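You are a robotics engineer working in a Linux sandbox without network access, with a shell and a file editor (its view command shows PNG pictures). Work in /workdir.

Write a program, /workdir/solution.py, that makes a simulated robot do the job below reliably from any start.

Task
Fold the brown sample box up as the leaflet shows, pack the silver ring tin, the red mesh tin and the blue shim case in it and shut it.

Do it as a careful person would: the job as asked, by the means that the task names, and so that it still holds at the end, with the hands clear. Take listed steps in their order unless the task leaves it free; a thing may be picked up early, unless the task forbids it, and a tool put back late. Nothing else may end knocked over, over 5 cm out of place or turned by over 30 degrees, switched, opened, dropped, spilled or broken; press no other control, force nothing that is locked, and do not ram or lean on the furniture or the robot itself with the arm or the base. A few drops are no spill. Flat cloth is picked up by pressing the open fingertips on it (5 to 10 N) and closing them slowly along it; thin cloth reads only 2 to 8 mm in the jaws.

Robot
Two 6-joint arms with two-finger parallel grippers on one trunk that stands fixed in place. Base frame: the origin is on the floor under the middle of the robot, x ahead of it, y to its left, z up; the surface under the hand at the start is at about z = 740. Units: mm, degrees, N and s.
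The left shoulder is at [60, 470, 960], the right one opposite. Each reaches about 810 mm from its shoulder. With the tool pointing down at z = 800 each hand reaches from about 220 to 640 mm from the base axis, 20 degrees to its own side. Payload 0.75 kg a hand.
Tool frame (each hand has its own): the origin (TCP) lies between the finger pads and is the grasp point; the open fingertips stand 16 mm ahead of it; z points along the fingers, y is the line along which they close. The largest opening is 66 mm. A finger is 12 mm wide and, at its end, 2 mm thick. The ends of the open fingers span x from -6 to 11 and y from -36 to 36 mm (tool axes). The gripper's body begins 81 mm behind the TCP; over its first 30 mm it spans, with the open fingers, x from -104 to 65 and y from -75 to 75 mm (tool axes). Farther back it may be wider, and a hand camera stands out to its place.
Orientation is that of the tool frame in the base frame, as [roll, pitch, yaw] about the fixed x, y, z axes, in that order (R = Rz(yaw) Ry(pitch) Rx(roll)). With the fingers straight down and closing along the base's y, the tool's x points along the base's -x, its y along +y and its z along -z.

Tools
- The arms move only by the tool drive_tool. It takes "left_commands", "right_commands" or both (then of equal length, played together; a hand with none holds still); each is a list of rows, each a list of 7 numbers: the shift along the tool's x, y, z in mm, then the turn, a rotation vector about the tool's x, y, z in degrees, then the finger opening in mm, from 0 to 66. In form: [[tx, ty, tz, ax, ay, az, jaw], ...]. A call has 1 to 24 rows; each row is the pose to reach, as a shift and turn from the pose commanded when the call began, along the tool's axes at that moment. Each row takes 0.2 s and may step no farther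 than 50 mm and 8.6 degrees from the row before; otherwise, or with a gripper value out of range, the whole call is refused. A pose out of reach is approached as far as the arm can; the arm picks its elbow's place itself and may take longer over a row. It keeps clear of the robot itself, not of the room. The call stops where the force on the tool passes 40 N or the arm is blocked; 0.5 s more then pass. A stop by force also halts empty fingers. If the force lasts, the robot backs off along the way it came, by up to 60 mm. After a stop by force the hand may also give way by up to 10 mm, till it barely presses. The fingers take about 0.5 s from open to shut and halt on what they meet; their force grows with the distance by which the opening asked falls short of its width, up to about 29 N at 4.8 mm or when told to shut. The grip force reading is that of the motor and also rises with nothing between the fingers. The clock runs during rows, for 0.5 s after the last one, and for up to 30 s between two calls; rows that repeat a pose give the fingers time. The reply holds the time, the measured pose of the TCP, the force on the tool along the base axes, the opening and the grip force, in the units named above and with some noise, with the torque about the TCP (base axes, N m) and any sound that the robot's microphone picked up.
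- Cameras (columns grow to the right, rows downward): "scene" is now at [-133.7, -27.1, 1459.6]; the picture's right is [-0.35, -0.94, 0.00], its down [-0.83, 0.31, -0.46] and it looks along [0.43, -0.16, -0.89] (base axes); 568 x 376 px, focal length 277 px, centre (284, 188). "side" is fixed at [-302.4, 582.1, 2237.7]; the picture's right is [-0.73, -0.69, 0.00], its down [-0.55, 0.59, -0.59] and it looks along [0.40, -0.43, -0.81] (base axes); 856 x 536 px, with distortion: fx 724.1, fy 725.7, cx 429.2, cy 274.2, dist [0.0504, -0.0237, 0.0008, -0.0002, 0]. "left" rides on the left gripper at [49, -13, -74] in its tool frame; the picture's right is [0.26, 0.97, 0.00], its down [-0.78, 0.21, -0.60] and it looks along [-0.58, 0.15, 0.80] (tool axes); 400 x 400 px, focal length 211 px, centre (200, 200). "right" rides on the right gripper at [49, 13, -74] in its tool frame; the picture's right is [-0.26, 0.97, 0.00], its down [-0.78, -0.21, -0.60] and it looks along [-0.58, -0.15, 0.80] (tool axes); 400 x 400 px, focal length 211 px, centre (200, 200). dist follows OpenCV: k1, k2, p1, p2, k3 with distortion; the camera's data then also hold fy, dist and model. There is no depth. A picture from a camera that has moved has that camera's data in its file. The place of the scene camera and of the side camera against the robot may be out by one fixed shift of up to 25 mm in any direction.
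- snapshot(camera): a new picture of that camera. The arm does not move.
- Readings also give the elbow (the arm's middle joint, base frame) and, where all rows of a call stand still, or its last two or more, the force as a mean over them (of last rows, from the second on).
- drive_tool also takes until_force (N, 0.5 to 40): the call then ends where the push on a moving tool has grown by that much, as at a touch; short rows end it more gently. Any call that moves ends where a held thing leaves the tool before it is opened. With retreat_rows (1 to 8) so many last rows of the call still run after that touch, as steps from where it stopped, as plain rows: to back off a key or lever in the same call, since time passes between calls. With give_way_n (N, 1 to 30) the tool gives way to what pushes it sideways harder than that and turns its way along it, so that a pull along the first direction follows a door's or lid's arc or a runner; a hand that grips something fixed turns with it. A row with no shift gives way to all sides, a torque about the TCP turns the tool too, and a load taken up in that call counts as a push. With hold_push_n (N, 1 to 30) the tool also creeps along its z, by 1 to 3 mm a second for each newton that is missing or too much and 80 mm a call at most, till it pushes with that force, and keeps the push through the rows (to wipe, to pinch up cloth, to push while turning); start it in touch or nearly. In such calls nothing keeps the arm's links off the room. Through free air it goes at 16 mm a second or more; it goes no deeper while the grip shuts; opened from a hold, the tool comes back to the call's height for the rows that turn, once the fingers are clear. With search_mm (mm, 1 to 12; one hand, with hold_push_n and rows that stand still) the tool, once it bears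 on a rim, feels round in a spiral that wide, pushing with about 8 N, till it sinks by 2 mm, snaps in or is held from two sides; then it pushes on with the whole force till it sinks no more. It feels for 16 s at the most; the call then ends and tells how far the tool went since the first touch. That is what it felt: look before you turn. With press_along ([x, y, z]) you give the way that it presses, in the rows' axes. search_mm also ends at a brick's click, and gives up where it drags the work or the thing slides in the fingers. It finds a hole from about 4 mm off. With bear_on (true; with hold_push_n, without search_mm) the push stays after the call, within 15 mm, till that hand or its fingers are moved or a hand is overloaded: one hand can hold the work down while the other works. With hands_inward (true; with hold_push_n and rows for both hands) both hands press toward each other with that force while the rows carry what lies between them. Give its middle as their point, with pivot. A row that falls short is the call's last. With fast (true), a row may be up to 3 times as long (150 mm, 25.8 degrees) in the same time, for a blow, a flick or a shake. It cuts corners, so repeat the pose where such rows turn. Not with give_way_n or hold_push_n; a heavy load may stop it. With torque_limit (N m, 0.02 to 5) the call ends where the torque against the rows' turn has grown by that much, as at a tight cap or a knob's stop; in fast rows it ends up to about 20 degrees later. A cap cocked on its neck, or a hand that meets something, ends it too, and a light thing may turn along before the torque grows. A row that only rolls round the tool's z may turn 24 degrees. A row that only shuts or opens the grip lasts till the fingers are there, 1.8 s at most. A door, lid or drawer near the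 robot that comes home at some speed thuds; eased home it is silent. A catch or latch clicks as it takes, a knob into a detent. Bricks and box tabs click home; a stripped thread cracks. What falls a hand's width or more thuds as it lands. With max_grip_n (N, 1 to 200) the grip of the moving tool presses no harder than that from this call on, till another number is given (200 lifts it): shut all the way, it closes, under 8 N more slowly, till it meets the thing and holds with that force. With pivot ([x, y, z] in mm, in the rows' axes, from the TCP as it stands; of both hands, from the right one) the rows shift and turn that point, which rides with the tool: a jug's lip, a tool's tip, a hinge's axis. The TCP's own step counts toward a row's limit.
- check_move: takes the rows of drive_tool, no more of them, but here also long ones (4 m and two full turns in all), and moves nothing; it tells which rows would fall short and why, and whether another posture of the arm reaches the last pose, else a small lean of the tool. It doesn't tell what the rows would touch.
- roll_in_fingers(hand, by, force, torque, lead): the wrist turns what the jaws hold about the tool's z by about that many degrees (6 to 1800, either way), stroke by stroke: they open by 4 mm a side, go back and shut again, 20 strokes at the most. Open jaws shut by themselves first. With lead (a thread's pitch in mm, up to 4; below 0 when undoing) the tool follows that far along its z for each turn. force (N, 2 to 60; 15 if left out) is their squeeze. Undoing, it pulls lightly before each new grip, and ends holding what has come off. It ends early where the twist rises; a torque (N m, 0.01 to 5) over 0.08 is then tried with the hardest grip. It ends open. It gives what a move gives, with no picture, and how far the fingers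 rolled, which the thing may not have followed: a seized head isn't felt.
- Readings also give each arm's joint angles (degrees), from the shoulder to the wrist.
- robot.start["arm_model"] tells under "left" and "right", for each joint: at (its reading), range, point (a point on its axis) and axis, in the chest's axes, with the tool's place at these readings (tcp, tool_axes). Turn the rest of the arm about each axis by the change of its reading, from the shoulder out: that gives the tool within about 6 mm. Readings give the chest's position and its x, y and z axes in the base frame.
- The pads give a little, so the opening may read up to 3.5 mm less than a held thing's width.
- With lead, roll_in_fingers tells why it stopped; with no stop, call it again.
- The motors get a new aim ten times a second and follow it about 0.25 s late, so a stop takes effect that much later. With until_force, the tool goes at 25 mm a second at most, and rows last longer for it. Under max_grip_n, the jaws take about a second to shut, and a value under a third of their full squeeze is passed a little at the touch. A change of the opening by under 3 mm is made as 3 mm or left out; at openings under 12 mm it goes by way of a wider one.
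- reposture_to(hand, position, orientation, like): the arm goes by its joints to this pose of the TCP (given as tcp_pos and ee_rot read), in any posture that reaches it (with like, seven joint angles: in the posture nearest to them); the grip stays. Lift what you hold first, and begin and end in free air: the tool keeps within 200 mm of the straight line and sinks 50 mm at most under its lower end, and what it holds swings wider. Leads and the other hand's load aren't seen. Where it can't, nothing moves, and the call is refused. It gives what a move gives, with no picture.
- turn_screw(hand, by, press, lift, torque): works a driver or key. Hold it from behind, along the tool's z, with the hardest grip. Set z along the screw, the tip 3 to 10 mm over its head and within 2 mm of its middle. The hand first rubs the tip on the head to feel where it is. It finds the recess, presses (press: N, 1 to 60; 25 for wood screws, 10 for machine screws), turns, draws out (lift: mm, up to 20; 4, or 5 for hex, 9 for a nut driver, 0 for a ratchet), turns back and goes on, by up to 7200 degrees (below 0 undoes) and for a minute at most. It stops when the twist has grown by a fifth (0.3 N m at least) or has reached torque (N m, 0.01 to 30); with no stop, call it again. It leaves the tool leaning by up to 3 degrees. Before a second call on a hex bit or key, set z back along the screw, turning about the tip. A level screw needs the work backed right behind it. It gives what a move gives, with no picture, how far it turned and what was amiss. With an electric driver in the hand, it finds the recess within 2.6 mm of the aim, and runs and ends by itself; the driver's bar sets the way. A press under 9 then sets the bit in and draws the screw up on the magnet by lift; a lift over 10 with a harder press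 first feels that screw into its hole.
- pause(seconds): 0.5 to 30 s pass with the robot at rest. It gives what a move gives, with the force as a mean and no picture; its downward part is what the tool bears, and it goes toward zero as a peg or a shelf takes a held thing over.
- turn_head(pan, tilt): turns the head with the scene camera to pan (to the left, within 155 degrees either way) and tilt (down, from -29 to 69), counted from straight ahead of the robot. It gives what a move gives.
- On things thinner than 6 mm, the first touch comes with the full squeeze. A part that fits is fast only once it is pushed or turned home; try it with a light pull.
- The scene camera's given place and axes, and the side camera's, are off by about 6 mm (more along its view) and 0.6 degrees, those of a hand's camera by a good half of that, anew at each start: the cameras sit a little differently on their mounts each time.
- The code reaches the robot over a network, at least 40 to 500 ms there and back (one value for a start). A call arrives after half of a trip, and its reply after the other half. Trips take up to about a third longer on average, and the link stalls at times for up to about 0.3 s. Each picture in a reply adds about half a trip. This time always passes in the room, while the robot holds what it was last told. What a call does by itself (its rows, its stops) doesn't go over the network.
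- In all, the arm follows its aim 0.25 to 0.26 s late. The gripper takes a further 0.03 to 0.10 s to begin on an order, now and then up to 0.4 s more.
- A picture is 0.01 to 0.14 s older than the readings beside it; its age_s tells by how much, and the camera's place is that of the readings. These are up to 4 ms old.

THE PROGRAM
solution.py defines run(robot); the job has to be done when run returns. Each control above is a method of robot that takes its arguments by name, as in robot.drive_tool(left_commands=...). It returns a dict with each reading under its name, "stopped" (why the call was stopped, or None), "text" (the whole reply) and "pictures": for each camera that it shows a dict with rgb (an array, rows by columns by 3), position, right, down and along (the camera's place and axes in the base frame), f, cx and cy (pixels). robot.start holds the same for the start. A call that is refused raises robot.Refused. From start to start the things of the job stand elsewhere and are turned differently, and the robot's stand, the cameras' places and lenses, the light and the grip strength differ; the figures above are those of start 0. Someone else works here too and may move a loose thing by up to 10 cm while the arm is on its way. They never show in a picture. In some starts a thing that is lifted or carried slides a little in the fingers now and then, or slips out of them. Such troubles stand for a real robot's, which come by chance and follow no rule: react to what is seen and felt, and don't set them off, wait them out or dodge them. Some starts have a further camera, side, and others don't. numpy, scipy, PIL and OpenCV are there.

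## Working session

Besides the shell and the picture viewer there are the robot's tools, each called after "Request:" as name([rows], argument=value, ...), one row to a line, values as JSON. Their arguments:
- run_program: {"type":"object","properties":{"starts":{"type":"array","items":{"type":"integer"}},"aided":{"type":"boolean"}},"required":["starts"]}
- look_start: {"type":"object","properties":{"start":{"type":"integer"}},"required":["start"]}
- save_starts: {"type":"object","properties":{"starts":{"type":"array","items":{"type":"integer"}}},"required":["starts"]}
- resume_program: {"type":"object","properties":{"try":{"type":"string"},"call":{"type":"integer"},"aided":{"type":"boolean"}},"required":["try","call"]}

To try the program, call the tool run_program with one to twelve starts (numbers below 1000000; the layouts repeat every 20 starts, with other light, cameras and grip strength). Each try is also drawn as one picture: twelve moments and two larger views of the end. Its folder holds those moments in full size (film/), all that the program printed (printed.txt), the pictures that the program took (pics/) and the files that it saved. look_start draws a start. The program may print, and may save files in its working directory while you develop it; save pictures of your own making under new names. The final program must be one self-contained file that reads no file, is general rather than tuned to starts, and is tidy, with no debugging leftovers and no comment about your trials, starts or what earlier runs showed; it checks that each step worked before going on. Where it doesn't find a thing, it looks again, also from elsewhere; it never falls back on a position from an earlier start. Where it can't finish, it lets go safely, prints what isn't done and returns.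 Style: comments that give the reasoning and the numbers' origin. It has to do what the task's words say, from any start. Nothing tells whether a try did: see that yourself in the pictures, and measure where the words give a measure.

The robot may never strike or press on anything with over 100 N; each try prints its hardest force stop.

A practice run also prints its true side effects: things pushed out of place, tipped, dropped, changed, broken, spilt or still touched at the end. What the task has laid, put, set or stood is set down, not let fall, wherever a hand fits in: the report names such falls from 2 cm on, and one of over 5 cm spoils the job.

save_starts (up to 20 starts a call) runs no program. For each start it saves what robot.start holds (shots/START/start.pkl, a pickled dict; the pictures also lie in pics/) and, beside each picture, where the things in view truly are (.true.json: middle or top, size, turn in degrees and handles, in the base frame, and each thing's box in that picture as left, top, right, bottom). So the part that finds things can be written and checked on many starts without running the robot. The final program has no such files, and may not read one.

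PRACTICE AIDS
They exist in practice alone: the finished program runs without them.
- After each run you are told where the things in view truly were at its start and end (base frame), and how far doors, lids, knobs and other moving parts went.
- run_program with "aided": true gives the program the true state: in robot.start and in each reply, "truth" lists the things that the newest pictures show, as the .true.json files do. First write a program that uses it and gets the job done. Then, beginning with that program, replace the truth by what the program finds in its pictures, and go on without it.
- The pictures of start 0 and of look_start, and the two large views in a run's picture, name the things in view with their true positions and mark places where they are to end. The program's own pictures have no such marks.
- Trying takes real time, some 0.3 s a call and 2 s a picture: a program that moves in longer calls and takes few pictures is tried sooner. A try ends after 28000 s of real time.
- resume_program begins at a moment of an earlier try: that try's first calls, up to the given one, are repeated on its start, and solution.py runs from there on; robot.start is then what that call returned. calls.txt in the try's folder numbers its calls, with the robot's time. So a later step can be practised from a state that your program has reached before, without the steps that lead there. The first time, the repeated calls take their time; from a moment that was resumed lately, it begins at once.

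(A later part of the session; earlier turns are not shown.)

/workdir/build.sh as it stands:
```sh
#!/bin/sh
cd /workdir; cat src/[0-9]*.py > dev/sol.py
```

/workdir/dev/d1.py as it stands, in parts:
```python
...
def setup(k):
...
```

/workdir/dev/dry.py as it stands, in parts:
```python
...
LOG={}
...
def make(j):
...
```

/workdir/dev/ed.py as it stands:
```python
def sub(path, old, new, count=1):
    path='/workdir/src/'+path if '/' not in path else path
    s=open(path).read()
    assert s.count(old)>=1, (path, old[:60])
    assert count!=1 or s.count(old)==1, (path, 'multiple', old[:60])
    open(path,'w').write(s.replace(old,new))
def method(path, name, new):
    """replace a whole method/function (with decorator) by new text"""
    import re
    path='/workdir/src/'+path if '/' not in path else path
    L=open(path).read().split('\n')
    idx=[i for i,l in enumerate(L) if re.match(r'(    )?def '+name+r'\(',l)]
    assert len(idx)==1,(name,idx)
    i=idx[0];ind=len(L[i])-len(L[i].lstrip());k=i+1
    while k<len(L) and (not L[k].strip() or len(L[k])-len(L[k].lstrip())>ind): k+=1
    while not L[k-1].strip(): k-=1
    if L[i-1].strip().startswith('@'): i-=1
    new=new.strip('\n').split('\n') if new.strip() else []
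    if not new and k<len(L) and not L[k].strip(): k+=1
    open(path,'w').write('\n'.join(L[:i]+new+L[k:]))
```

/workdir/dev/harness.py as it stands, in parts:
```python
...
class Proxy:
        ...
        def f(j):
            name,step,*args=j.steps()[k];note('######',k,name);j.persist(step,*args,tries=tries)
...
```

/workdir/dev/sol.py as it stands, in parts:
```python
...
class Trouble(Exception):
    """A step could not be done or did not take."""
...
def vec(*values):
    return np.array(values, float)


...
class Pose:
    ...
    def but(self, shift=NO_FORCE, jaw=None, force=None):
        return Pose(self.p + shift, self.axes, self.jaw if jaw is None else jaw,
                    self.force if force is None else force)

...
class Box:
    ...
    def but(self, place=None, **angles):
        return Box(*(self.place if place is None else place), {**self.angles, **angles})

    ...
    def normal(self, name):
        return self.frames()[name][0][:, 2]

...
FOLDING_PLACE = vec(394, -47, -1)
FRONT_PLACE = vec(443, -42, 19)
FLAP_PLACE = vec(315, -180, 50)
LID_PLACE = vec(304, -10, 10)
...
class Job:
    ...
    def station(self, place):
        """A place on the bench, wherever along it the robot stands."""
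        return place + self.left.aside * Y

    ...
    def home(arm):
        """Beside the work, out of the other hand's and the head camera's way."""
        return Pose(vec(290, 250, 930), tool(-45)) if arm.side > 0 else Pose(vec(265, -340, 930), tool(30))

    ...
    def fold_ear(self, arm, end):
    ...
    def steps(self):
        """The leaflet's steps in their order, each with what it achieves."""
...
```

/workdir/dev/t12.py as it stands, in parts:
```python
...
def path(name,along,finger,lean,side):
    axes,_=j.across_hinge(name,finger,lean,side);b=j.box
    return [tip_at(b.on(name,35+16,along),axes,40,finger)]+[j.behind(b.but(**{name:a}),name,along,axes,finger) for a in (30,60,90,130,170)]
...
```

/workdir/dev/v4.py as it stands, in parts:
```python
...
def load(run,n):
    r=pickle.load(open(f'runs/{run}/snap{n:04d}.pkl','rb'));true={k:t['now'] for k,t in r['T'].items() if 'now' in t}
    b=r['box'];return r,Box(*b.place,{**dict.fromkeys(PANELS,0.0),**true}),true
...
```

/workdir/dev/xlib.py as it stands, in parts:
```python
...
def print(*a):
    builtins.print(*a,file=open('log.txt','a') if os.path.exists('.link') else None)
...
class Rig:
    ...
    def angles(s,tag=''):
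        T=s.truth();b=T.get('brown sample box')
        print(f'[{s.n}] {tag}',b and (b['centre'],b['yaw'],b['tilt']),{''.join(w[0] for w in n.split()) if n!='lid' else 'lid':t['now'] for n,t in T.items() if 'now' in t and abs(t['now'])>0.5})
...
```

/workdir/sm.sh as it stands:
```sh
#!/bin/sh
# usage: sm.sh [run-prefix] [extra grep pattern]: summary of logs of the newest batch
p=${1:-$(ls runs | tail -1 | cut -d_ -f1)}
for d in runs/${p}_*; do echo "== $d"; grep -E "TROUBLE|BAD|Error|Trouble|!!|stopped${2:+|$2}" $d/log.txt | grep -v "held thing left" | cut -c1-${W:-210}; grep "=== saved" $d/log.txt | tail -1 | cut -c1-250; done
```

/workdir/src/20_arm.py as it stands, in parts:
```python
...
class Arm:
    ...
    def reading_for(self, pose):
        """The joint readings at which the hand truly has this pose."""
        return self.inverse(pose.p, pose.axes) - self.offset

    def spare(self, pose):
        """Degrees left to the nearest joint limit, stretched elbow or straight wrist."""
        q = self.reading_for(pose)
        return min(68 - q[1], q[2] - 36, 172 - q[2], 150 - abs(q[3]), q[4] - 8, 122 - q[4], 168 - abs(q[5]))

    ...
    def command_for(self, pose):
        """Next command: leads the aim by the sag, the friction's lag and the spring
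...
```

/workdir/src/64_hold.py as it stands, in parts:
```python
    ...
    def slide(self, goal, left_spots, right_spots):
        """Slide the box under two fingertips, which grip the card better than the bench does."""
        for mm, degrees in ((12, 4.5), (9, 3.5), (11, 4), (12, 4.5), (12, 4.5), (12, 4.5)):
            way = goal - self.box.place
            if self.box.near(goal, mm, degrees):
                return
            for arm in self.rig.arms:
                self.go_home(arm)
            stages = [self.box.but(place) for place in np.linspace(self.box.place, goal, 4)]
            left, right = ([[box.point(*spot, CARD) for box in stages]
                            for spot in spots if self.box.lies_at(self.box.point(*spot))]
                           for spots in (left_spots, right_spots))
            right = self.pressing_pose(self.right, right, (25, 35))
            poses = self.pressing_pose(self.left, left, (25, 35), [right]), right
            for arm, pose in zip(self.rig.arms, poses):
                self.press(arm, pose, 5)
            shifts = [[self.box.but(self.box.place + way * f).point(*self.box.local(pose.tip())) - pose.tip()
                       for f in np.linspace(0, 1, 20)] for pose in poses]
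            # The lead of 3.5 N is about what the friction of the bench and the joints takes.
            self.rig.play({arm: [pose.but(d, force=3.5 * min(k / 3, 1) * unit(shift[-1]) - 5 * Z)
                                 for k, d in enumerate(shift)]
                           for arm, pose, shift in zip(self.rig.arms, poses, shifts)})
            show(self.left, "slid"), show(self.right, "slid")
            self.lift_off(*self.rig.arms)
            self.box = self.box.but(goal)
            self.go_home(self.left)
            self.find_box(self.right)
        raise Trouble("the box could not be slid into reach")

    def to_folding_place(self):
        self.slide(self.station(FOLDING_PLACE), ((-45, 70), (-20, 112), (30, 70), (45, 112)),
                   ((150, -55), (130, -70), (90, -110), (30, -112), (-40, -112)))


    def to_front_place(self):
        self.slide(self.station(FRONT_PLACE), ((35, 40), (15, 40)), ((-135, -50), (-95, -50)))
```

Request:
run_program(starts=[15,16,17,18,19,23], aided=true)

```text
start 15: the program ran to its end; ended at 1579 s after 489 calls; force stops 0; side effects: none; picture: runs/063_start15/film.png
truly, at the start (base frame, mm): brown sample box middle [394.0, -175.0, 741.0], turned -110.0 degrees; silver ring tin middle [281.0, 9.0, 749.0], turned -98.0 degrees; brown sample box inside top [395.0, -175.0, 743.0], turned -110.0 degrees; red mesh tin middle [260.0, -428.0, 749.0], turned -96.0 degrees; blue shim case middle [504.0, 41.0, 749.0], turned -83.0 degrees; brown sample box left front ear middle [344.0, -37.0, 741.0], turned to -0.0 degrees (shut 90.0, open 0.0); brown sample box left side middle [432.0, -68.0, 741.0], turned to 0.0 degrees (shut 90.0, open 0.0); brown sample box right side middle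 [355.0, -281.0, 741.0], turned to 0.0 degrees (shut 90.0, open 0.0); brown sample box right back ear middle [440.0, -311.0, 741.0], turned to 0.0 degrees (shut 90.0, open 0.0); brown sample box front wall middle [308.0, -144.0, 741.0], turned to -0.0 degrees (shut 90.0, open 0.0); brown sample box wall top middle [285.0, -135.0, 741.0], turned to -0.0 degrees (shut 90.0, open 0.0); brown sample box inner wall middle [262.0, -127.0, 741.0], turned to 0.0 degrees (shut 90.0, open 0.0); brown sample box left back ear middle [516.0, -99.0, 741.0], turned to 0.0 degrees (shut 90.0, open 0.0); brown sample box right front ear middle [268.0, -250.0, 741.0], turned to -0.0 degrees (shut 90.0, open 0.0); brown sample box right lid wing middle [527.0, -332.0, 741.0], turned to 0.0 degrees (shut 90.0, open 0.0); brown sample box back wall middle [479.0, -205.0, 741.0], turned to -0.0 degrees (shut 90.0, open 0.0)
truly, at the end (base frame, mm): brown sample box middle [301.0, -51.0, 741.0], turned -81.0 degrees; silver ring tin middle [280.0, -5.0, 752.0], turned -128.0 degrees; brown sample box inside top [303.0, -51.0, 743.0], turned -81.0 degrees; red mesh tin middle [292.0, -106.0, 752.0], turned -52.0 degrees; blue shim case middle [331.0, -50.0, 752.0], turned -81.0 degrees; brown sample box right side middle [316.0, -141.0, 763.0], turned to 89.4 degrees (shut 90.0, open 0.0); brown sample box right lid wing middle [319.0, -135.0, 769.0], turned to 92.9 degrees (shut 90.0, open 0.0); brown sample box left side middle [287.0, 40.0, 763.0], turned to 89.4 degrees (shut 90.0, open 0.0); brown sample box left lid wing middle [292.0, 35.0, 769.0], turned to 91.3 degrees (shut 90.0, open 0.0); brown sample box right front ear middle [247.0, -125.0, 763.0], turned to 89.5 degrees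 (shut 90.0, open 0.0); brown sample box left back ear middle [356.0, 26.0, 763.0], turned to 89.3 degrees (shut 90.0, open 0.0); brown sample box right back ear middle [377.0, -107.0, 763.0], turned to 89.3 degrees (shut 90.0, open 0.0); brown sample box left front ear middle [226.0, 2.0, 763.0], turned to 89.5 degrees (shut 90.0, open 0.0); brown sample box wall top middle [236.0, -61.0, 785.0], turned to 87.0 degrees (shut 90.0, open 0.0); brown sample box lid flap middle [244.0, -60.0, 768.0], turned to 86.6 degrees (shut 90.0, open 0.0); brown sample box inner wall middle [240.0, -61.0, 764.0], turned to 92.1 degrees (shut 90.0, open 0.0)
truly, parts that move: brown sample box left front ear turns from 90 (shut) to 0 (open) degrees: -0 at the start, -27.9 to 144.3 on the way, 89.5 at the end; brown sample box left side turns from 90 (shut) to 0 (open) degrees: 0 at the start, 0 to 146 on the way, 89.4 at the end; brown sample box right side turns from 90 (shut) to 0 (open) degrees: 0 at the start, 0 to 146.4 on the way, 89.4 at the end; brown sample box right back ear turns from 90 (shut) to 0 (open) degrees: 0 at the start, -27.9 to 147 on the way, 89.3 at the end; brown sample box front wall turns from 90 (shut) to 0 (open) degrees: -0 at the start, -0.1 to 91.3 on the way, 89.3 at the end; brown sample box wall top turns from 90 (shut) to 0 (open) degrees: -0 at the start, -0 to 97.9 on the way, 87 at the end; brown sample box inner wall turns from 90 (shut) to 0 (open) degrees: 0 at the start, 0 to 106.5 on the way, 92.1 at the end; brown sample box left back ear turns from 90 (shut) to 0 (open) degrees: 0 at the start, -27.9 to 138.4 on the way, 89.3 at the end

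start 16: the program ran to its end; ended at 375 s after 141 calls; force stops 0; side effects: none; picture: runs/063_start16/film.png
truly, at the start (base frame, mm): brown sample box middle [366.0, -154.0, 741.0], turned -95.0 degrees; silver ring tin middle [317.0, 134.0, 749.0], turned -72.0 degrees; brown sample box inside top [368.0, -154.0, 743.0], turned -95.0 degrees; red mesh tin middle [253.0, -381.0, 749.0], turned -65.0 degrees; blue shim case middle [476.0, 77.0, 749.0], turned -56.0 degrees; brown sample box left front ear middle [283.0, -34.0, 741.0], turned to -0.0 degrees (shut 90.0, open 0.0); brown sample box right back ear middle [446.0, -274.0, 741.0], turned to 0.0 degrees (shut 90.0, open 0.0); brown sample box right side middle [357.0, -267.0, 741.0], turned to 0.0 degrees (shut 90.0, open 0.0); brown sample box left side middle [376.0, -41.0, 741.0], turned to 0.0 degrees (shut 90.0, open 0.0); brown sample box right lid wing middle [536.0, -272.0, 741.0], turned to 0.0 degrees (shut 90.0, open 0.0); brown sample box right front ear middle [264.0, -259.0, 741.0], turned to -0.0 degrees (shut 90.0, open 0.0); brown sample box front wall middle [276.0, -146.0, 741.0], turned to -0.0 degrees (shut 90.0, open 0.0); brown sample box wall top middle [251.0, -144.0, 741.0], turned to -0.0 degrees (shut 90.0, open 0.0); brown sample box inner wall middle [227.0, -142.0, 741.0], turned to 0.0 degrees (shut 90.0, open 0.0); sample box leaflet middle [600.0, -517.0, 873.0], turned -98.0 degrees; brown sample box back wall middle [457.0, -162.0, 741.0], turned to -0.0 degrees (shut 90.0, open 0.0)
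truly, at the end (base frame, mm): brown sample box middle [404.0, -54.0, 742.0], turned -92.0 degrees; silver ring tin middle [248.0, 155.0, 749.0], turned -72.0 degrees; brown sample box inside top [406.0, -54.0, 743.0], turned -92.0 degrees; red mesh tin middle [253.0, -381.0, 749.0], turned -65.0 degrees; blue shim case middle [329.0, 153.0, 749.0], turned -90.0 degrees; brown sample box right front ear middle [310.0, -152.0, 763.0], turned to -18.4 degrees (shut 90.0, open 0.0); brown sample box left front ear middle [316.0, 49.0, 763.0], turned to -17.9 degrees (shut 90.0, open 0.0); brown sample box right side middle [402.0, -146.0, 763.0], turned to 88.1 degrees (shut 90.0, open 0.0); brown sample box left side middle [407.0, 38.0, 763.0], turned to 88.0 degrees (shut 90.0, open 0.0); brown sample box right back ear middle [490.0, -157.0, 763.0], turned to -18.4 degrees (shut 90.0, open 0.0); brown sample box left back ear middle [497.0, 43.0, 763.0], turned to -17.9 degrees (shut 90.0, open 0.0); brown sample box wall top middle [289.0, -51.0, 742.0], turned to -0.0 degrees (shut 90.0, open 0.0); brown sample box inner wall middle [264.0, -50.0, 742.0], turned to -0.0 degrees (shut 90.0, open 0.0); brown sample box front wall middle [314.0, -51.0, 742.0], turned to 0.0 degrees (shut 90.0, open 0.0); sample box leaflet middle [600.0, -517.0, 873.0], turned -98.0 degrees; spare rack middle [500.0, 580.0, 834.0], turned 0.0 degrees
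truly, parts that move: brown sample box left front ear turns from 90 (shut) to 0 (open) degrees: -0 at the start, -37 to -0 on the way, -17.9 at the end; brown sample box right back ear turns from 90 (shut) to 0 (open) degrees: 0 at the start, -37.9 to 0 on the way, -18.4 at the end; brown sample box right side turns from 90 (shut) to 0 (open) degrees: 0 at the start, 0 to 148.8 on the way, 88.1 at the end; brown sample box left side turns from 90 (shut) to 0 (open) degrees: 0 at the start, 0 to 148.6 on the way, 88 at the end; brown sample box right lid wing turns from 90 (shut) to 0 (open) degrees: 0 at the start, 0 to 0 on the way, 0 at the end; brown sample box right front ear turns from 90 (shut) to 0 (open) degrees: -0 at the start, -37.9 to 0.2 on the way, -18.4 at the end; brown sample box front wall turns from 90 (shut) to 0 (open) degrees: -0 at the start, -0 to -0 on the way, 0 at the end; brown sample box wall top turns from 90 (shut) to 0 (open) degrees: -0 at the start, -0 to -0 on the way, -0 at the end
fold_ear: the left hand has no room to work
fold_ear: the left hand has no room to work
fold_ear: the left hand has no room to work

start 17: the program ran to its end; ended at 1402 s after 491 calls; force stops 0; side effects: none; picture: runs/063_start17/film.png
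truly, at the start (base frame, mm): brown sample box middle [336.0, -136.0, 741.0], turned -100.0 degrees; silver ring tin middle [268.0, 105.0, 749.0], turned -117.0 degrees; brown sample box inside top [338.0, -137.0, 743.0], turned -100.0 degrees; red mesh tin middle [222.0, -355.0, 749.0], turned -121.0 degrees; blue shim case middle [506.0, 29.0, 749.0], turned -63.0 degrees; brown sample box left side middle [355.0, -25.0, 741.0], turned to 0.0 degrees (shut 90.0, open 0.0); brown sample box left front ear middle [263.0, -10.0, 741.0], turned to -0.0 degrees (shut 90.0, open 0.0); brown sample box left back ear middle [444.0, -40.0, 741.0], turned to 0.0 degrees (shut 90.0, open 0.0); sample box leaflet middle [550.0, -504.0, 873.0], turned -82.0 degrees; brown sample box front wall middle [247.0, -121.0, 741.0], turned to -0.0 degrees (shut 90.0, open 0.0); brown sample box wall top middle [222.0, -117.0, 741.0], turned to -0.0 degrees (shut 90.0, open 0.0); brown sample box left lid wing middle [530.0, -65.0, 741.0], turned to 0.0 degrees (shut 90.0, open 0.0); brown sample box right back ear middle [406.0, -263.0, 741.0], turned to 0.0 degrees (shut 90.0, open 0.0); brown sample box back wall middle [426.0, -152.0, 741.0], turned to -0.0 degrees (shut 90.0, open 0.0); brown sample box inner wall middle [198.0, -113.0, 741.0], turned to 0.0 degrees (shut 90.0, open 0.0); brown sample box right side middle [317.0, -248.0, 741.0], turned to 0.0 degrees (shut 90.0, open 0.0)
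truly, at the end (base frame, mm): brown sample box middle [302.0, 0.0, 741.0], turned -81.0 degrees; silver ring tin middle [280.0, 50.0, 752.0], turned -148.0 degrees; brown sample box inside top [304.0, 0.0, 743.0], turned -81.0 degrees; red mesh tin middle [295.0, -56.0, 752.0], turned 179.0 degrees; blue shim case middle [333.0, -4.0, 752.0], turned -80.0 degrees; brown sample box left lid wing middle [293.0, 85.0, 769.0], turned to 94.7 degrees (shut 90.0, open 0.0); brown sample box left side middle [287.0, 91.0, 763.0], turned to 89.5 degrees (shut 90.0, open 0.0); brown sample box left back ear middle [356.0, 77.0, 763.0], turned to 89.3 degrees (shut 90.0, open 0.0); brown sample box left front ear middle [227.0, 53.0, 763.0], turned to 89.5 degrees (shut 90.0, open 0.0); brown sample box lid middle [309.0, 1.0, 785.0], turned to 92.5 degrees (shut 90.0, open 0.0); brown sample box back wall middle [372.0, 12.0, 763.0], turned to 87.0 degrees (shut 90.0, open 0.0); brown sample box right side middle [317.0, -90.0, 763.0], turned to 89.4 degrees (shut 90.0, open 0.0); brown sample box wall top middle [237.0, -11.0, 785.0], turned to 88.5 degrees (shut 90.0, open 0.0); brown sample box right lid wing middle [320.0, -83.0, 769.0], turned to 97.4 degrees (shut 90.0, open 0.0); brown sample box lid flap middle [245.0, -9.0, 768.0], turned to 86.8 degrees (shut 90.0, open 0.0); brown sample box right front ear middle [248.0, -74.0, 763.0], turned to 89.5 degrees (shut 90.0, open 0.0)
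truly, parts that move: brown sample box left side turns from 90 (shut) to 0 (open) degrees: 0 at the start, 0 to 146.9 on the way, 89.5 at the end; brown sample box left front ear turns from 90 (shut) to 0 (open) degrees: -0 at the start, -29.2 to 142.3 on the way, 89.5 at the end; brown sample box left back ear turns from 90 (shut) to 0 (open) degrees: 0 at the start, -29.2 to 140.7 on the way, 89.3 at the end; brown sample box front wall turns from 90 (shut) to 0 (open) degrees: -0 at the start, -0.1 to 91.5 on the way, 89.3 at the end; brown sample box wall top turns from 90 (shut) to 0 (open) degrees: -0 at the start, -0.1 to 97.6 on the way, 88.5 at the end; brown sample box left lid wing turns from 90 (shut) to 0 (open) degrees: 0 at the start, 0 to 159.3 on the way, 94.7 at the end; brown sample box right back ear turns from 90 (shut) to 0 (open) degrees: 0 at the start, -36.4 to 140.1 on the way, 89.3 at the end; brown sample box back wall turns from 90 (shut) to 0 (open) degrees: -0 at the start, -0.6 to 90.6 on the way, 87 at the end

start 18: the program ran to its end; ended at 442 s after 155 calls; force stops 0; side effects: none; picture: runs/063_start18/film.png
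truly, at the start (base frame, mm): brown sample box middle [285.0, -132.0, 741.0], turned -68.0 degrees; silver ring tin middle [285.0, 70.0, 749.0], turned -78.0 degrees; brown sample box inside top [287.0, -131.0, 743.0], turned -68.0 degrees; red mesh tin middle [289.0, -380.0, 749.0], turned -95.0 degrees; blue shim case middle [450.0, 107.0, 749.0], turned -94.0 degrees; brown sample box left back ear middle [327.0, 6.0, 741.0], turned to 0.0 degrees (shut 90.0, open 0.0); brown sample box left lid wing middle [413.0, 30.0, 741.0], turned to 0.0 degrees (shut 90.0, open 0.0); brown sample box back wall middle [369.0, -98.0, 741.0], turned to -0.0 degrees (shut 90.0, open 0.0); brown sample box left side middle [243.0, -27.0, 741.0], turned to 0.0 degrees (shut 90.0, open 0.0); brown sample box right side middle [327.0, -237.0, 741.0], turned to 0.0 degrees (shut 90.0, open 0.0); brown sample box lid middle [449.0, -66.0, 741.0], turned to -0.0 degrees (shut 90.0, open 0.0); brown sample box right back ear middle [411.0, -203.0, 741.0], turned to 0.0 degrees (shut 90.0, open 0.0); brown sample box right front ear middle [241.0, -271.0, 741.0], turned to -0.0 degrees (shut 90.0, open 0.0); brown sample box lid flap middle [524.0, -36.0, 741.0], turned to 0.0 degrees (shut 90.0, open 0.0); brown sample box front wall middle [201.0, -166.0, 741.0], turned to -0.0 degrees (shut 90.0, open 0.0); brown sample box right lid wing middle [490.0, -161.0, 741.0], turned to 0.0 degrees (shut 90.0, open 0.0)
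truly, at the end (base frame, mm): brown sample box middle [398.0, -57.0, 742.0], turned -89.0 degrees; silver ring tin middle [244.0, 158.0, 749.0], turned -48.0 degrees; brown sample box inside top [400.0, -57.0, 743.0], turned -89.0 degrees; red mesh tin middle [289.0, -380.0, 749.0], turned -95.0 degrees; blue shim case middle [328.0, 155.0, 749.0], turned -91.0 degrees; brown sample box right front ear middle [308.0, -158.0, 763.0], turned to -12.9 degrees (shut 90.0, open 0.0); brown sample box left front ear middle [304.0, 40.0, 763.0], turned to -14.9 degrees (shut 90.0, open 0.0); brown sample box right side middle [400.0, -150.0, 763.0], turned to 86.8 degrees (shut 90.0, open 0.0); brown sample box left side middle [396.0, 35.0, 763.0], turned to 87.4 degrees (shut 90.0, open 0.0); brown sample box left back ear middle [486.0, 43.0, 763.0], turned to -14.9 degrees (shut 90.0, open 0.0); brown sample box inner wall middle [258.0, -60.0, 742.0], turned to -0.0 degrees (shut 90.0, open 0.0); brown sample box right back ear middle [489.0, -154.0, 763.0], turned to -13.0 degrees (shut 90.0, open 0.0); brown sample box wall top middle [282.0, -59.0, 742.0], turned to -0.0 degrees (shut 90.0, open 0.0); brown sample box front wall middle [307.0, -59.0, 742.0], turned to 0.1 degrees (shut 90.0, open 0.0); sample box leaflet middle [593.0, -499.0, 873.0], turned -98.0 degrees; brown sample box left lid wing middle [575.0, 49.0, 742.0], turned to 0.0 degrees (shut 90.0, open 0.0)
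truly, parts that move: brown sample box left back ear turns from 90 (shut) to 0 (open) degrees: 0 at the start, -31.1 to 0 on the way, -14.9 at the end; brown sample box left lid wing turns from 90 (shut) to 0 (open) degrees: 0 at the start, 0 to 0 on the way, 0 at the end; brown sample box back wall turns from 90 (shut) to 0 (open) degrees: -0 at the start, -0 to -0 on the way, -0 at the end; brown sample box left side turns from 90 (shut) to 0 (open) degrees: 0 at the start, 0 to 147.3 on the way, 87.4 at the end; brown sample box right side turns from 90 (shut) to 0 (open) degrees: 0 at the start, 0 to 146.5 on the way, 86.8 at the end; brown sample box lid turns from 90 (shut) to 0 (open) degrees: -0 at the start, -0 to -0 on the way, 0 at the end; brown sample box right back ear turns from 90 (shut) to 0 (open) degrees: 0 at the start, -27.9 to 0 on the way, -13 at the end; brown sample box right front ear turns from 90 (shut) to 0 (open) degrees: -0 at the start, -27.9 to -0 on the way, -12.9 at the end
fold_ear: the left hand has no room to work
fold_ear: the left hand has no room to work
fold_ear: the left hand has no room to work

start 19: the program ran to its end; ended at 1391 s after 477 calls; force stops 0; side effects: none; picture: runs/063_start19/film.png
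truly, at the start (base frame, mm): brown sample box middle [379.0, -114.0, 741.0], turned -92.0 degrees; silver ring tin middle [316.0, 52.0, 749.0], turned -119.0 degrees; brown sample box inside top [381.0, -114.0, 743.0], turned -92.0 degrees; red mesh tin middle [270.0, -371.0, 749.0], turned -110.0 degrees; blue shim case middle [537.0, 42.0, 749.0], turned -113.0 degrees; brown sample box left front ear middle [291.0, 3.0, 741.0], turned to -0.0 degrees (shut 90.0, open 0.0); brown sample box left side middle [384.0, -1.0, 741.0], turned to 0.0 degrees (shut 90.0, open 0.0); brown sample box right back ear middle [464.0, -230.0, 741.0], turned to 0.0 degrees (shut 90.0, open 0.0); brown sample box right side middle [374.0, -227.0, 741.0], turned to 0.0 degrees (shut 90.0, open 0.0); brown sample box front wall middle [288.0, -110.0, 741.0], turned to -0.0 degrees (shut 90.0, open 0.0); brown sample box wall top middle [264.0, -109.0, 741.0], turned to -0.0 degrees (shut 90.0, open 0.0); brown sample box inner wall middle [239.0, -108.0, 741.0], turned to 0.0 degrees (shut 90.0, open 0.0); sample box leaflet middle [555.0, -554.0, 873.0], turned -80.0 degrees; brown sample box right front ear middle [282.0, -223.0, 741.0], turned to -0.0 degrees (shut 90.0, open 0.0); brown sample box right lid wing middle [554.0, -224.0, 741.0], turned to 0.0 degrees (shut 90.0, open 0.0); brown sample box left back ear middle [474.0, -5.0, 741.0], turned to 0.0 degrees (shut 90.0, open 0.0)
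truly, at the end (base frame, mm): brown sample box middle [299.0, -3.0, 741.0], turned -80.0 degrees; silver ring tin middle [277.0, 44.0, 752.0], turned -135.0 degrees; brown sample box inside top [301.0, -3.0, 743.0], turned -80.0 degrees; red mesh tin middle [291.0, -58.0, 752.0], turned -80.0 degrees; blue shim case middle [328.0, -7.0, 752.0], turned -79.0 degrees; brown sample box left side middle [283.0, 87.0, 763.0], turned to 89.5 degrees (shut 90.0, open 0.0); brown sample box left lid wing middle [289.0, 83.0, 767.0], turned to 93.5 degrees (shut 90.0, open 0.0); brown sample box left back ear middle [352.0, 75.0, 763.0], turned to 89.3 degrees (shut 90.0, open 0.0); brown sample box left front ear middle [223.0, 49.0, 763.0], turned to 89.5 degrees (shut 90.0, open 0.0); brown sample box lid middle [306.0, -2.0, 783.0], turned to 93.9 degrees (shut 90.0, open 0.0); brown sample box right side middle [315.0, -93.0, 763.0], turned to 89.7 degrees (shut 90.0, open 0.0); brown sample box back wall middle [368.0, 10.0, 763.0], turned to 87.1 degrees (shut 90.0, open 0.0); brown sample box wall top middle [234.0, -15.0, 785.0], turned to 88.6 degrees (shut 90.0, open 0.0); brown sample box right lid wing middle [319.0, -86.0, 767.0], turned to 94.3 degrees (shut 90.0, open 0.0); brown sample box right front ear middle [246.0, -78.0, 763.0], turned to 89.5 degrees (shut 90.0, open 0.0); brown sample box lid flap middle [242.0, -13.0, 765.0], turned to 85.6 degrees (shut 90.0, open 0.0)
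truly, parts that move: brown sample box left front ear turns from 90 (shut) to 0 (open) degrees: -0 at the start, -32.5 to 139.5 on the way, 89.5 at the end; brown sample box left side turns from 90 (shut) to 0 (open) degrees: 0 at the start, 0 to 147.6 on the way, 89.5 at the end; brown sample box right back ear turns from 90 (shut) to 0 (open) degrees: 0 at the start, -28 to 148.1 on the way, 89.3 at the end; brown sample box right side turns from 90 (shut) to 0 (open) degrees: 0 at the start, 0 to 146.6 on the way, 89.7 at the end; brown sample box front wall turns from 90 (shut) to 0 (open) degrees: -0 at the start, -0.1 to 91.7 on the way, 89.3 at the end; brown sample box wall top turns from 90 (shut) to 0 (open) degrees: -0 at the start, -0.1 to 98 on the way, 88.6 at the end; brown sample box inner wall turns from 90 (shut) to 0 (open) degrees: 0 at the start, 0 to 107.9 on the way, 90.4 at the end; brown sample box right front ear turns from 90 (shut) to 0 (open) degrees: -0 at the start, -28 to 139.1 on the way, 89.5 at the end

start 23: the program ran to its end; ended at 1418 s after 469 calls; force stops 0; side effects: none; picture: runs/063_start23/film.png
truly, at the start (base frame, mm): brown sample box middle [311.0, -135.0, 741.0], turned -91.0 degrees; silver ring tin middle [241.0, 65.0, 749.0], turned -72.0 degrees; brown sample box inside top [313.0, -135.0, 743.0], turned -91.0 degrees; red mesh tin middle [337.0, -388.0, 749.0], turned -90.0 degrees; blue shim case middle [520.0, 38.0, 749.0], turned -89.0 degrees; brown sample box left side middle [312.0, -22.0, 741.0], turned to 0.0 degrees (shut 90.0, open 0.0); brown sample box left front ear middle [219.0, -21.0, 741.0], turned to -0.0 degrees (shut 90.0, open 0.0); brown sample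 box left back ear middle [402.0, -23.0, 741.0], turned to 0.0 degrees (shut 90.0, open 0.0); sample box leaflet middle [547.0, -507.0, 873.0], turned -81.0 degrees; brown sample box front wall middle [220.0, -134.0, 741.0], turned to -0.0 degrees (shut 90.0, open 0.0); brown sample box wall top middle [195.0, -134.0, 741.0], turned to -0.0 degrees (shut 90.0, open 0.0); brown sample box back wall middle [402.0, -136.0, 741.0], turned to -0.0 degrees (shut 90.0, open 0.0); brown sample box inner wall middle [171.0, -133.0, 741.0], turned to -0.0 degrees (shut 90.0, open 0.0); brown sample box right back ear middle [400.0, -249.0, 741.0], turned to 0.0 degrees (shut 90.0, open 0.0); brown sample box left lid wing middle [491.0, -34.0, 741.0], turned to 0.0 degrees (shut 90.0, open 0.0); brown sample box right side middle [310.0, -248.0, 741.0], turned to 0.0 degrees (shut 90.0, open 0.0)
truly, at the end (base frame, mm): brown sample box middle [301.0, -10.0, 741.0], turned -82.0 degrees; silver ring tin middle [280.0, 36.0, 752.0], turned -134.0 degrees; brown sample box inside top [302.0, -10.0, 743.0], turned -82.0 degrees; red mesh tin middle [292.0, -63.0, 752.0], turned -121.0 degrees; blue shim case middle [330.0, -11.0, 752.0], turned -81.0 degrees; brown sample box left side middle [287.0, 80.0, 763.0], turned to 89.5 degrees (shut 90.0, open 0.0); brown sample box left lid wing middle [293.0, 74.0, 766.0], turned to 100.5 degrees (shut 90.0, open 0.0); brown sample box left back ear middle [356.0, 66.0, 763.0], turned to 89.4 degrees (shut 90.0, open 0.0); brown sample box left front ear middle [226.0, 44.0, 763.0], turned to 89.5 degrees (shut 90.0, open 0.0); brown sample box right side middle [314.0, -101.0, 763.0], turned to 90.0 degrees (shut 90.0, open 0.0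); brown sample box lid middle [307.0, -9.0, 782.0], turned to 94.7 degrees (shut 90.0, open 0.0); brown sample box right lid wing middle [318.0, -94.0, 766.0], turned to 95.0 degrees (shut 90.0, open 0.0); brown sample box right front ear middle [245.0, -84.0, 763.0], turned to 89.5 degrees (shut 90.0, open 0.0); brown sample box back wall middle [370.0, 0.0, 763.0], turned to 87.7 degrees (shut 90.0, open 0.0); brown sample box wall top middle [235.0, -20.0, 785.0], turned to 89.4 degrees (shut 90.0, open 0.0); brown sample box lid flap middle [243.0, -19.0, 762.0], turned to 84.9 degrees (shut 90.0, open 0.0)
truly, parts that move: brown sample box left side turns from 90 (shut) to 0 (open) degrees: 0 at the start, 0 to 145.8 on the way, 89.5 at the end; brown sample box left front ear turns from 90 (shut) to 0 (open) degrees: -0 at the start, -27.4 to 142.1 on the way, 89.5 at the end; brown sample box left back ear turns from 90 (shut) to 0 (open) degrees: 0 at the start, -27.4 to 138.1 on the way, 89.4 at the end; brown sample box front wall turns from 90 (shut) to 0 (open) degrees: -0 at the start, -0.1 to 90.9 on the way, 89.3 at the end; brown sample box wall top turns from 90 (shut) to 0 (open) degrees: -0 at the start, -0 to 98.1 on the way, 89.4 at the end; brown sample box back wall turns from 90 (shut) to 0 (open) degrees: -0 at the start, -0.6 to 90.6 on the way, 87.7 at the end; brown sample box inner wall turns from 90 (shut) to 0 (open) degrees: -0 at the start, -0 to 106.4 on the way, 89.6 at the end; brown sample box right back ear turns from 90 (shut) to 0 (open) degrees: 0 at the start, -37.7 to 147.1 on the way, 89.4 at the end
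```

```bash
cd /workdir && ./sm.sh 063 "aside|choose swing" | cut -c1-170; cat > /tmp/a.py <<'E'
from dry import *
for r in ('063_start16','063_start18','063_start17'):
    j,n,T=pickle.load(open(f'runs/{r}/state_s03.pkl','rb'));make(j);j.gauge=lambda p,r:None
    if r!='063_start17':
        s=pickle.load(open(sorted(glob.glob(f'runs/{r}/snap*.pkl'))[-1],'rb'));j.box=s['box']
    print(r,j.box.place,j.left.aside,j.left.offset,{k:round(v) for k,v in j.box.angles.items() if v})
    def dbg(o,m,path,f):
        if sys._getframe(2).f_code.co_name!='swing_ear': return
        arm=sys._getframe(1).f_locals['arm'];q=np.array([arm.reading_for(p) for p in path])
        print('   ',o,round(m),np.min([f(p) for p in path[::-3]+path[:1]],0).round(),q.min(0)[1:].round(),q.max(0)[1:].round())
    sol.debug=dbg
    try: j.fold_ear(j.left,'front')
    except Trouble as e: print(e)
E
cd /workdir && PYTHONPATH=dev python3 /tmp/a.py
```

```text
== runs/063_start15
[40] aside -49.6 [-16.3  18.4   1.1]
[185] choose swing_ear -1.94 [0, 0]
[200] choose swing_ear 5.06 [32, 180]
[216] choose swing_ear 11.07 [16, 180]
[303]   !! drive_tool ['heard: click, click']
[489] === saved s17 call 489 t 1578.9 T[301, -51, 741] 9 t0 back=87? flap=87 front=89? inner=92 lbe=89 lfe=90 ls=89 lw=91 lid=93? rbe=89 rfe=90 rs=89 rw=93 top=87
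== runs/063_start16
[43] aside -1.38 [-1.   2.6  0.9]
[141] TROUBLE fold_ear the left hand has no room to work T[404, -54, 742] -2 t0 lbe=-18 lfe=-18 ls=88 rbe=-18 rfe=-18 rs=88
[141] TROUBLE fold_ear the left hand has no room to work T[404, -54, 742] -2 t0 lbe=-18 lfe=-18 ls=88 rbe=-18 rfe=-18 rs=88
[141] TROUBLE fold_ear the left hand has no room to work T[404, -54, 742] -2 t0 lbe=-18 lfe=-18 ls=88 rbe=-18 rfe=-18 rs=88
    raise Trouble(f"the {arm.name} hand has no room to work")
sol.Trouble: the left hand has no room to work
[141] === saved s03 call 141 t 374.7 T[404, -54, 742] -2 t0 lbe=-18 lfe=-18 ls=88 rbe=-18 rfe=-18 rs=88
== runs/063_start17
[43] aside 0.65 [-18.   -9.3  -0.2]
[204] choose swing_ear 11.99 [24, 180]
[297]   !! drive_tool ['heard: click, click']
[491] === saved s17 call 491 t 1401.7 T[302, 0, 741] 9 t0 back=87 flap=87 front=89? inner=90? lbe=89 lfe=90 ls=90 lw=95 lid=92 rbe=89? rfe=90 rs=89 rw=97 top=88
== runs/063_start18
[43] aside 1.29 [-15.9   7.3   1.2]
[155] TROUBLE fold_ear the left hand has no room to work T[398, -57, 742] 1 t0 lbe=-15 lfe=-15 ls=87 rbe=-13 rfe=-13 rs=87
[155] TROUBLE fold_ear the left hand has no room to work T[398, -57, 742] 1 t0 lbe=-15 lfe=-15 ls=87 rbe=-13 rfe=-13 rs=87
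[155] TROUBLE fold_ear the left hand has no room to work T[398, -57, 742] 1 t0 lbe=-15 lfe=-15 ls=87 rbe=-13 rfe=-13 rs=87
    raise Trouble(f"the {arm.name} hand has no room to work")
sol.Trouble: the left hand has no room to work
[155] === saved s03 call 155 t 441.9 T[398, -57, 742] 1 t0 lbe=-15 lfe=-15 ls=87 rbe=-13 rfe=-13 rs=87
== runs/063_start19
[46] aside -0.92 [ 8.2 -4.9  0.4]
[202] choose swing_ear 5.2 [16, 180]
[288]   !! drive_tool ['heard: click, click']
[477] === saved s17 call 477 t 1390.5 T[299, -3, 741] 10 t0 back=87 flap=86 front=89? inner=90? lbe=89 lfe=90 ls=90 lw=94 lid=94 rbe=89? rfe=90 rs=90 rw=94 top=89
== runs/063_start23
[43] aside -6.77 [ 7.5 11.2 -0.1]
[152] choose swing_ear 8.85 [16, 0]
[197] choose swing_ear 4.87 [16, 180]
[278]   !! drive_tool ['heard: click, click']
[434] gauge {'back': (48, 40, 45.5), 'lid': (0, 12, 3.4)} BAD
[469] === saved s17 call 469 t 1417.7 T[301, -10, 741] 8 t0 back=88 flap=85 front=89? inner=90? lbe=89 lfe=90 ls=90 lw=100 lid=95 rbe=89? rfe=90 rs=90 rw=95 top=89Traceback (most recent call last):
  File "/tmp/a.py", line 1, in <module>
    from dry import *
  File "/workdir/dev/dry.py", line 2, in <module>
    from util import *
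  File "/workdir/dev/util.py", line 2, in <module>
    from sol import *
  File "/workdir/dev/sol.py", line 7, in <module>
    import cv2
ModuleNotFoundError: No module named 'cv2'
```

```bash
cd /workdir && cat > /tmp/e.py <<'E'
import sys; sys.path.insert(0,'/workdir/dev')
from ed import *
sub('64_hold.py','''((12, 4.5), (9, 3.5), (11, 4), (12, 4.5), (12, 4.5), (12, 4.5))''','''((14, 5), (9, 3.5), (11, 4), (12, 4.5), (12, 4.5), (12, 4.5))''')
sub('64_hold.py','''((-45, 70), (-20, 112), (30, 70), (45, 112)),
                   ((150, -55), (130, -70), (90, -110), (30, -112), (-40, -112)))

''','''((-45, 70), (-20, 112), (30, 70), (45, 112), (-20, 35), (-135, 45)),
                   ((150, -55), (130, -70), (90, -110), (30, -112), (-40, -112), (150, -30)))
''')
sub('64_hold.py','''((-135, -50), (-95, -50)))
''','''((-135, -50), (-95, -50)))

''')
E
python3 /tmp/e.py; ./build.sh; cat > dev/mc.py <<'E'
"""Monte-Carlo dry run: python3 dev/mc.py seed0 seed1 [first last]"""
from d1 import *
import os,traceback
sol.note=lambda *a:None
A,B=(map(int,sys.argv[3:5]) if len(sys.argv)>3 else (1,17))
for seed in range(int(sys.argv[1]),int(sys.argv[2])):
    g=np.random.default_rng(seed);k=seed%20
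    D=0 if k==15 else g.choice([0,0,0,0,-50,50]);os.environ['ASIDE']=str(D)
    j=setup(k);e=g.normal(0,4)
    for a in j.rig.arms:
        a.aside+=e;a.offset=np.clip(g.normal(0,1,6),-2,2)*vec(.8,.6,.6,2,2,2);a.aim=j.home(a);a.joints=a.read=a.reading_for(a.aim);a.commanded=a.command_for(a.aim)
    def locate(p):
        f=sys._getframe(1);slid=f.f_code.co_name=='find_box' and sys._getframe(2).f_code.co_name in('slide','drag') and any(np.allclose(j.box.place,j.station(P)) for P in (FOLDING_PLACE,FRONT_PLACE,FLAP_PLACE,LID_PLACE))
        j.box=j.box.but(j.box.place+g.normal(0,1,3)*((5,5,1.8) if slid else (1,1,.3)));return True
    def gauge(p,r):
        def v(n,a):
            if n in('left side','right side') and a>60: return np.clip(g.normal(86,2),80,91)
            if 'wing' in n and a>60: return g.normal(95,3)
            if 'ear' in n and a>60: return g.normal(86,3)
            return np.clip(a+g.normal(0,2.5),*r[n]) if a else 0
        j.box=j.box.but(**{n:v(n,j.box.angles[n]) for n in r})
    j.locate,j.gauge=locate,gauge
    old=j.rig.play
    def play(paths,old=old,**o):
        for arm,path in paths.items():
            if min(map(arm.spare,path))<min(-4,arm.spare(arm.aim)-2): raise Trouble(f'{arm.name} reach')
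        f=sys._getframe(2);old(paths,**o)
        if f.f_code.co_name=='take': f.f_locals['arm'].opening=f.f_locals['item'].width
        if f.f_code.co_name=='click_home': j.rig.clicks+=1
    j.rig.play=play
    out=[]
    for name,step,*args in j.steps()[A:B+1]:
        try: step(*args)
        except Trouble as e:
            out.append(f"FAIL {name}: {e} {[f.name for f in traceback.extract_tb(e.__traceback__)][1:]} {j.box.place}");pickle.dump((j.box,[(a.offset,a.aside) for a in j.rig.arms],[i.place for i in j.items]),open(f'/tmp/mc{seed}.pkl','wb'));break
    for key,v in LOG.items():
        if v[0]<-2 or v[1]<14 or v[2]<2 or v[3]<15 or v[4]<-6: out.append(f'{key} {v.round()}')
    LOG.clear();print('seed',seed,'aside',round(j.left.aside),*out,sep='\n    ' if 0 else ' | ',flush=True)
E
(python3 dev/mc.py 0 14 > /tmp/o0 2>&1 & python3 dev/mc.py 14 28 > /tmp/o1 2>&1 & wait); cat /tmp/o0 /tmp/o1 | cut -c1-420
```

```text
seed | 0 | aside | 49 | fold_ear:right front ear>swing_ear:right front ear r [15. 42. 54. 72. -6.] | fold_wing>fold_tab:right wing>lift_off l [15. 69.  1. 47. 83.]
seed | 1 | aside | 3 | fold_wing>fold_tab:right wing>lift_off l [15. 68.  1. 47. 82.]
seed | 2 | aside | 48
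seed | 3 | aside | -60 | FAIL shutting the lid: the left hand has no room to work ['shut', 'choose'] [308.7 -77.    7.4]
seed | 4 | aside | -51 | FAIL the left back ear: the left hand has no room to work ['fold_ear', 'swing_ear', 'choose'] [ 399.  -101.1   -1.1]
seed | 5 | aside | -55 | FAIL the left back ear: the left hand has no room to work ['fold_ear', 'swing_ear', 'choose'] [ 383.6 -111.2   -1.9]
seed | 6 | aside | 7
seed | 7 | aside | 51
seed | 8 | aside | -55 | FAIL the left back ear: the left hand has no room to work ['fold_ear', 'swing_ear', 'choose'] [ 397.4 -109.2   -0.8] | clear_bench>shift_item>take>nudge l [ 10. 244.  81.  66.  -9.]
seed | 9 | aside | 1 | fold_wing>fold_tab:right wing>lift_off l [17. 70.  1. 47. 83.]
seed | 10 | aside | -53 | FAIL the left back ear: the left hand has no room to work ['fold_ear', 'swing_ear', 'choose'] [ 387.  -111.6   -2.7]
seed | 11 | aside | 5 | fold_wing>fold_tab:right wing>lift_off l [14. 66.  2. 47. 88.]
seed | 12 | aside | 4 | fold_wing>fold_tab:right wing>lift_off l [17. 69.  1. 47. 84.]
seed | 13 | aside | 38 | fold_wing>fold_tab:right wing>lift_off l [17. 65.  1. 47. 88.]
seed | 14 | aside | -4
seed | 15 | aside | -56 | FAIL shutting the lid: the left hand has no room to work ['shut', 'choose'] [300.2 -76.7   7.1]
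seed | 16 | aside | 3 | fold_wing>fold_tab:right wing>drag>travel r [ 28.  70.  70. 114. -12.]
seed | 17 | aside | -49 | FAIL shutting the lid: the left hand has no room to work ['shut', 'choose'] [297.2 -63.8   6.3] | raise_back>grip_tray>travel r [ 26. 123.  90.  62.  -7.] | raise_back>grip_tray r [ 24. 323.  60.  38. -19.] | raise_back>release_tray r [ 24. 208.  60.  38. -19.] | shut>grip_tray>travel r [25. 72. 90. 62. -7.] | shut>grip_tray r [ 24. 110.  60.  38. -20.]
seed | 18 | aside | 45 | fold_wing>fold_tab:right wing>lift_off l [19. 68.  1. 47. 88.]
seed | 19 | aside | 4
seed | 20 | aside | 55 | FAIL the left back ear: the right hand has no room to work ['fold_ear', 'hold', 'pressing_pose', 'choose'] [386.8   4.2  -3.8] | fold_ear:right front ear>swing_ear:right front ear r [11. 43. 54. 72. -7.]
seed | 21 | aside | 6 | fold_wing>fold_tab:right wing>lift_off l [17. 67.  2. 47. 88.] | raise_back>grip_tray r [ 21. 278.  60.  38.  -9.] | raise_back>release_tray r [ 21. 214.  60.  38.  -9.] | shut>grip_tray r [ 21. 101.  60.  38. -14.] | shut>release_tray r [ 21.  81.  60.  38. -14.]
seed | 22 | aside | -55 | FAIL the right front ear: the right hand has no room to work ['fold_ear', 'swing_ear', 'choose'] [ 399.5 -103.    -1.3]
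seed | 23 | aside | 1
seed | 24 | aside | 1 | fold_wing>fold_tab:right wing>lift_off l [16. 67.  2. 47. 81.] | shut>grip_tray r [ 15. 101.  60.  38. -10.] | shut>release_tray r [ 15.  81.  60.  38. -10.]
seed | 25 | aside | 0 | fold_wing>fold_tab:right wing>lift_off l [13. 67.  1. 47. 83.]
seed | 26 | aside | 38 | fold_wing>fold_tab:right wing>lift_off l [19. 68.  2. 47. 86.]
seed | 27 | aside | 3 | fold_ear:right front ear>swing_ear:right front ear r [ 9. 45. 54. 72. -6.]
```

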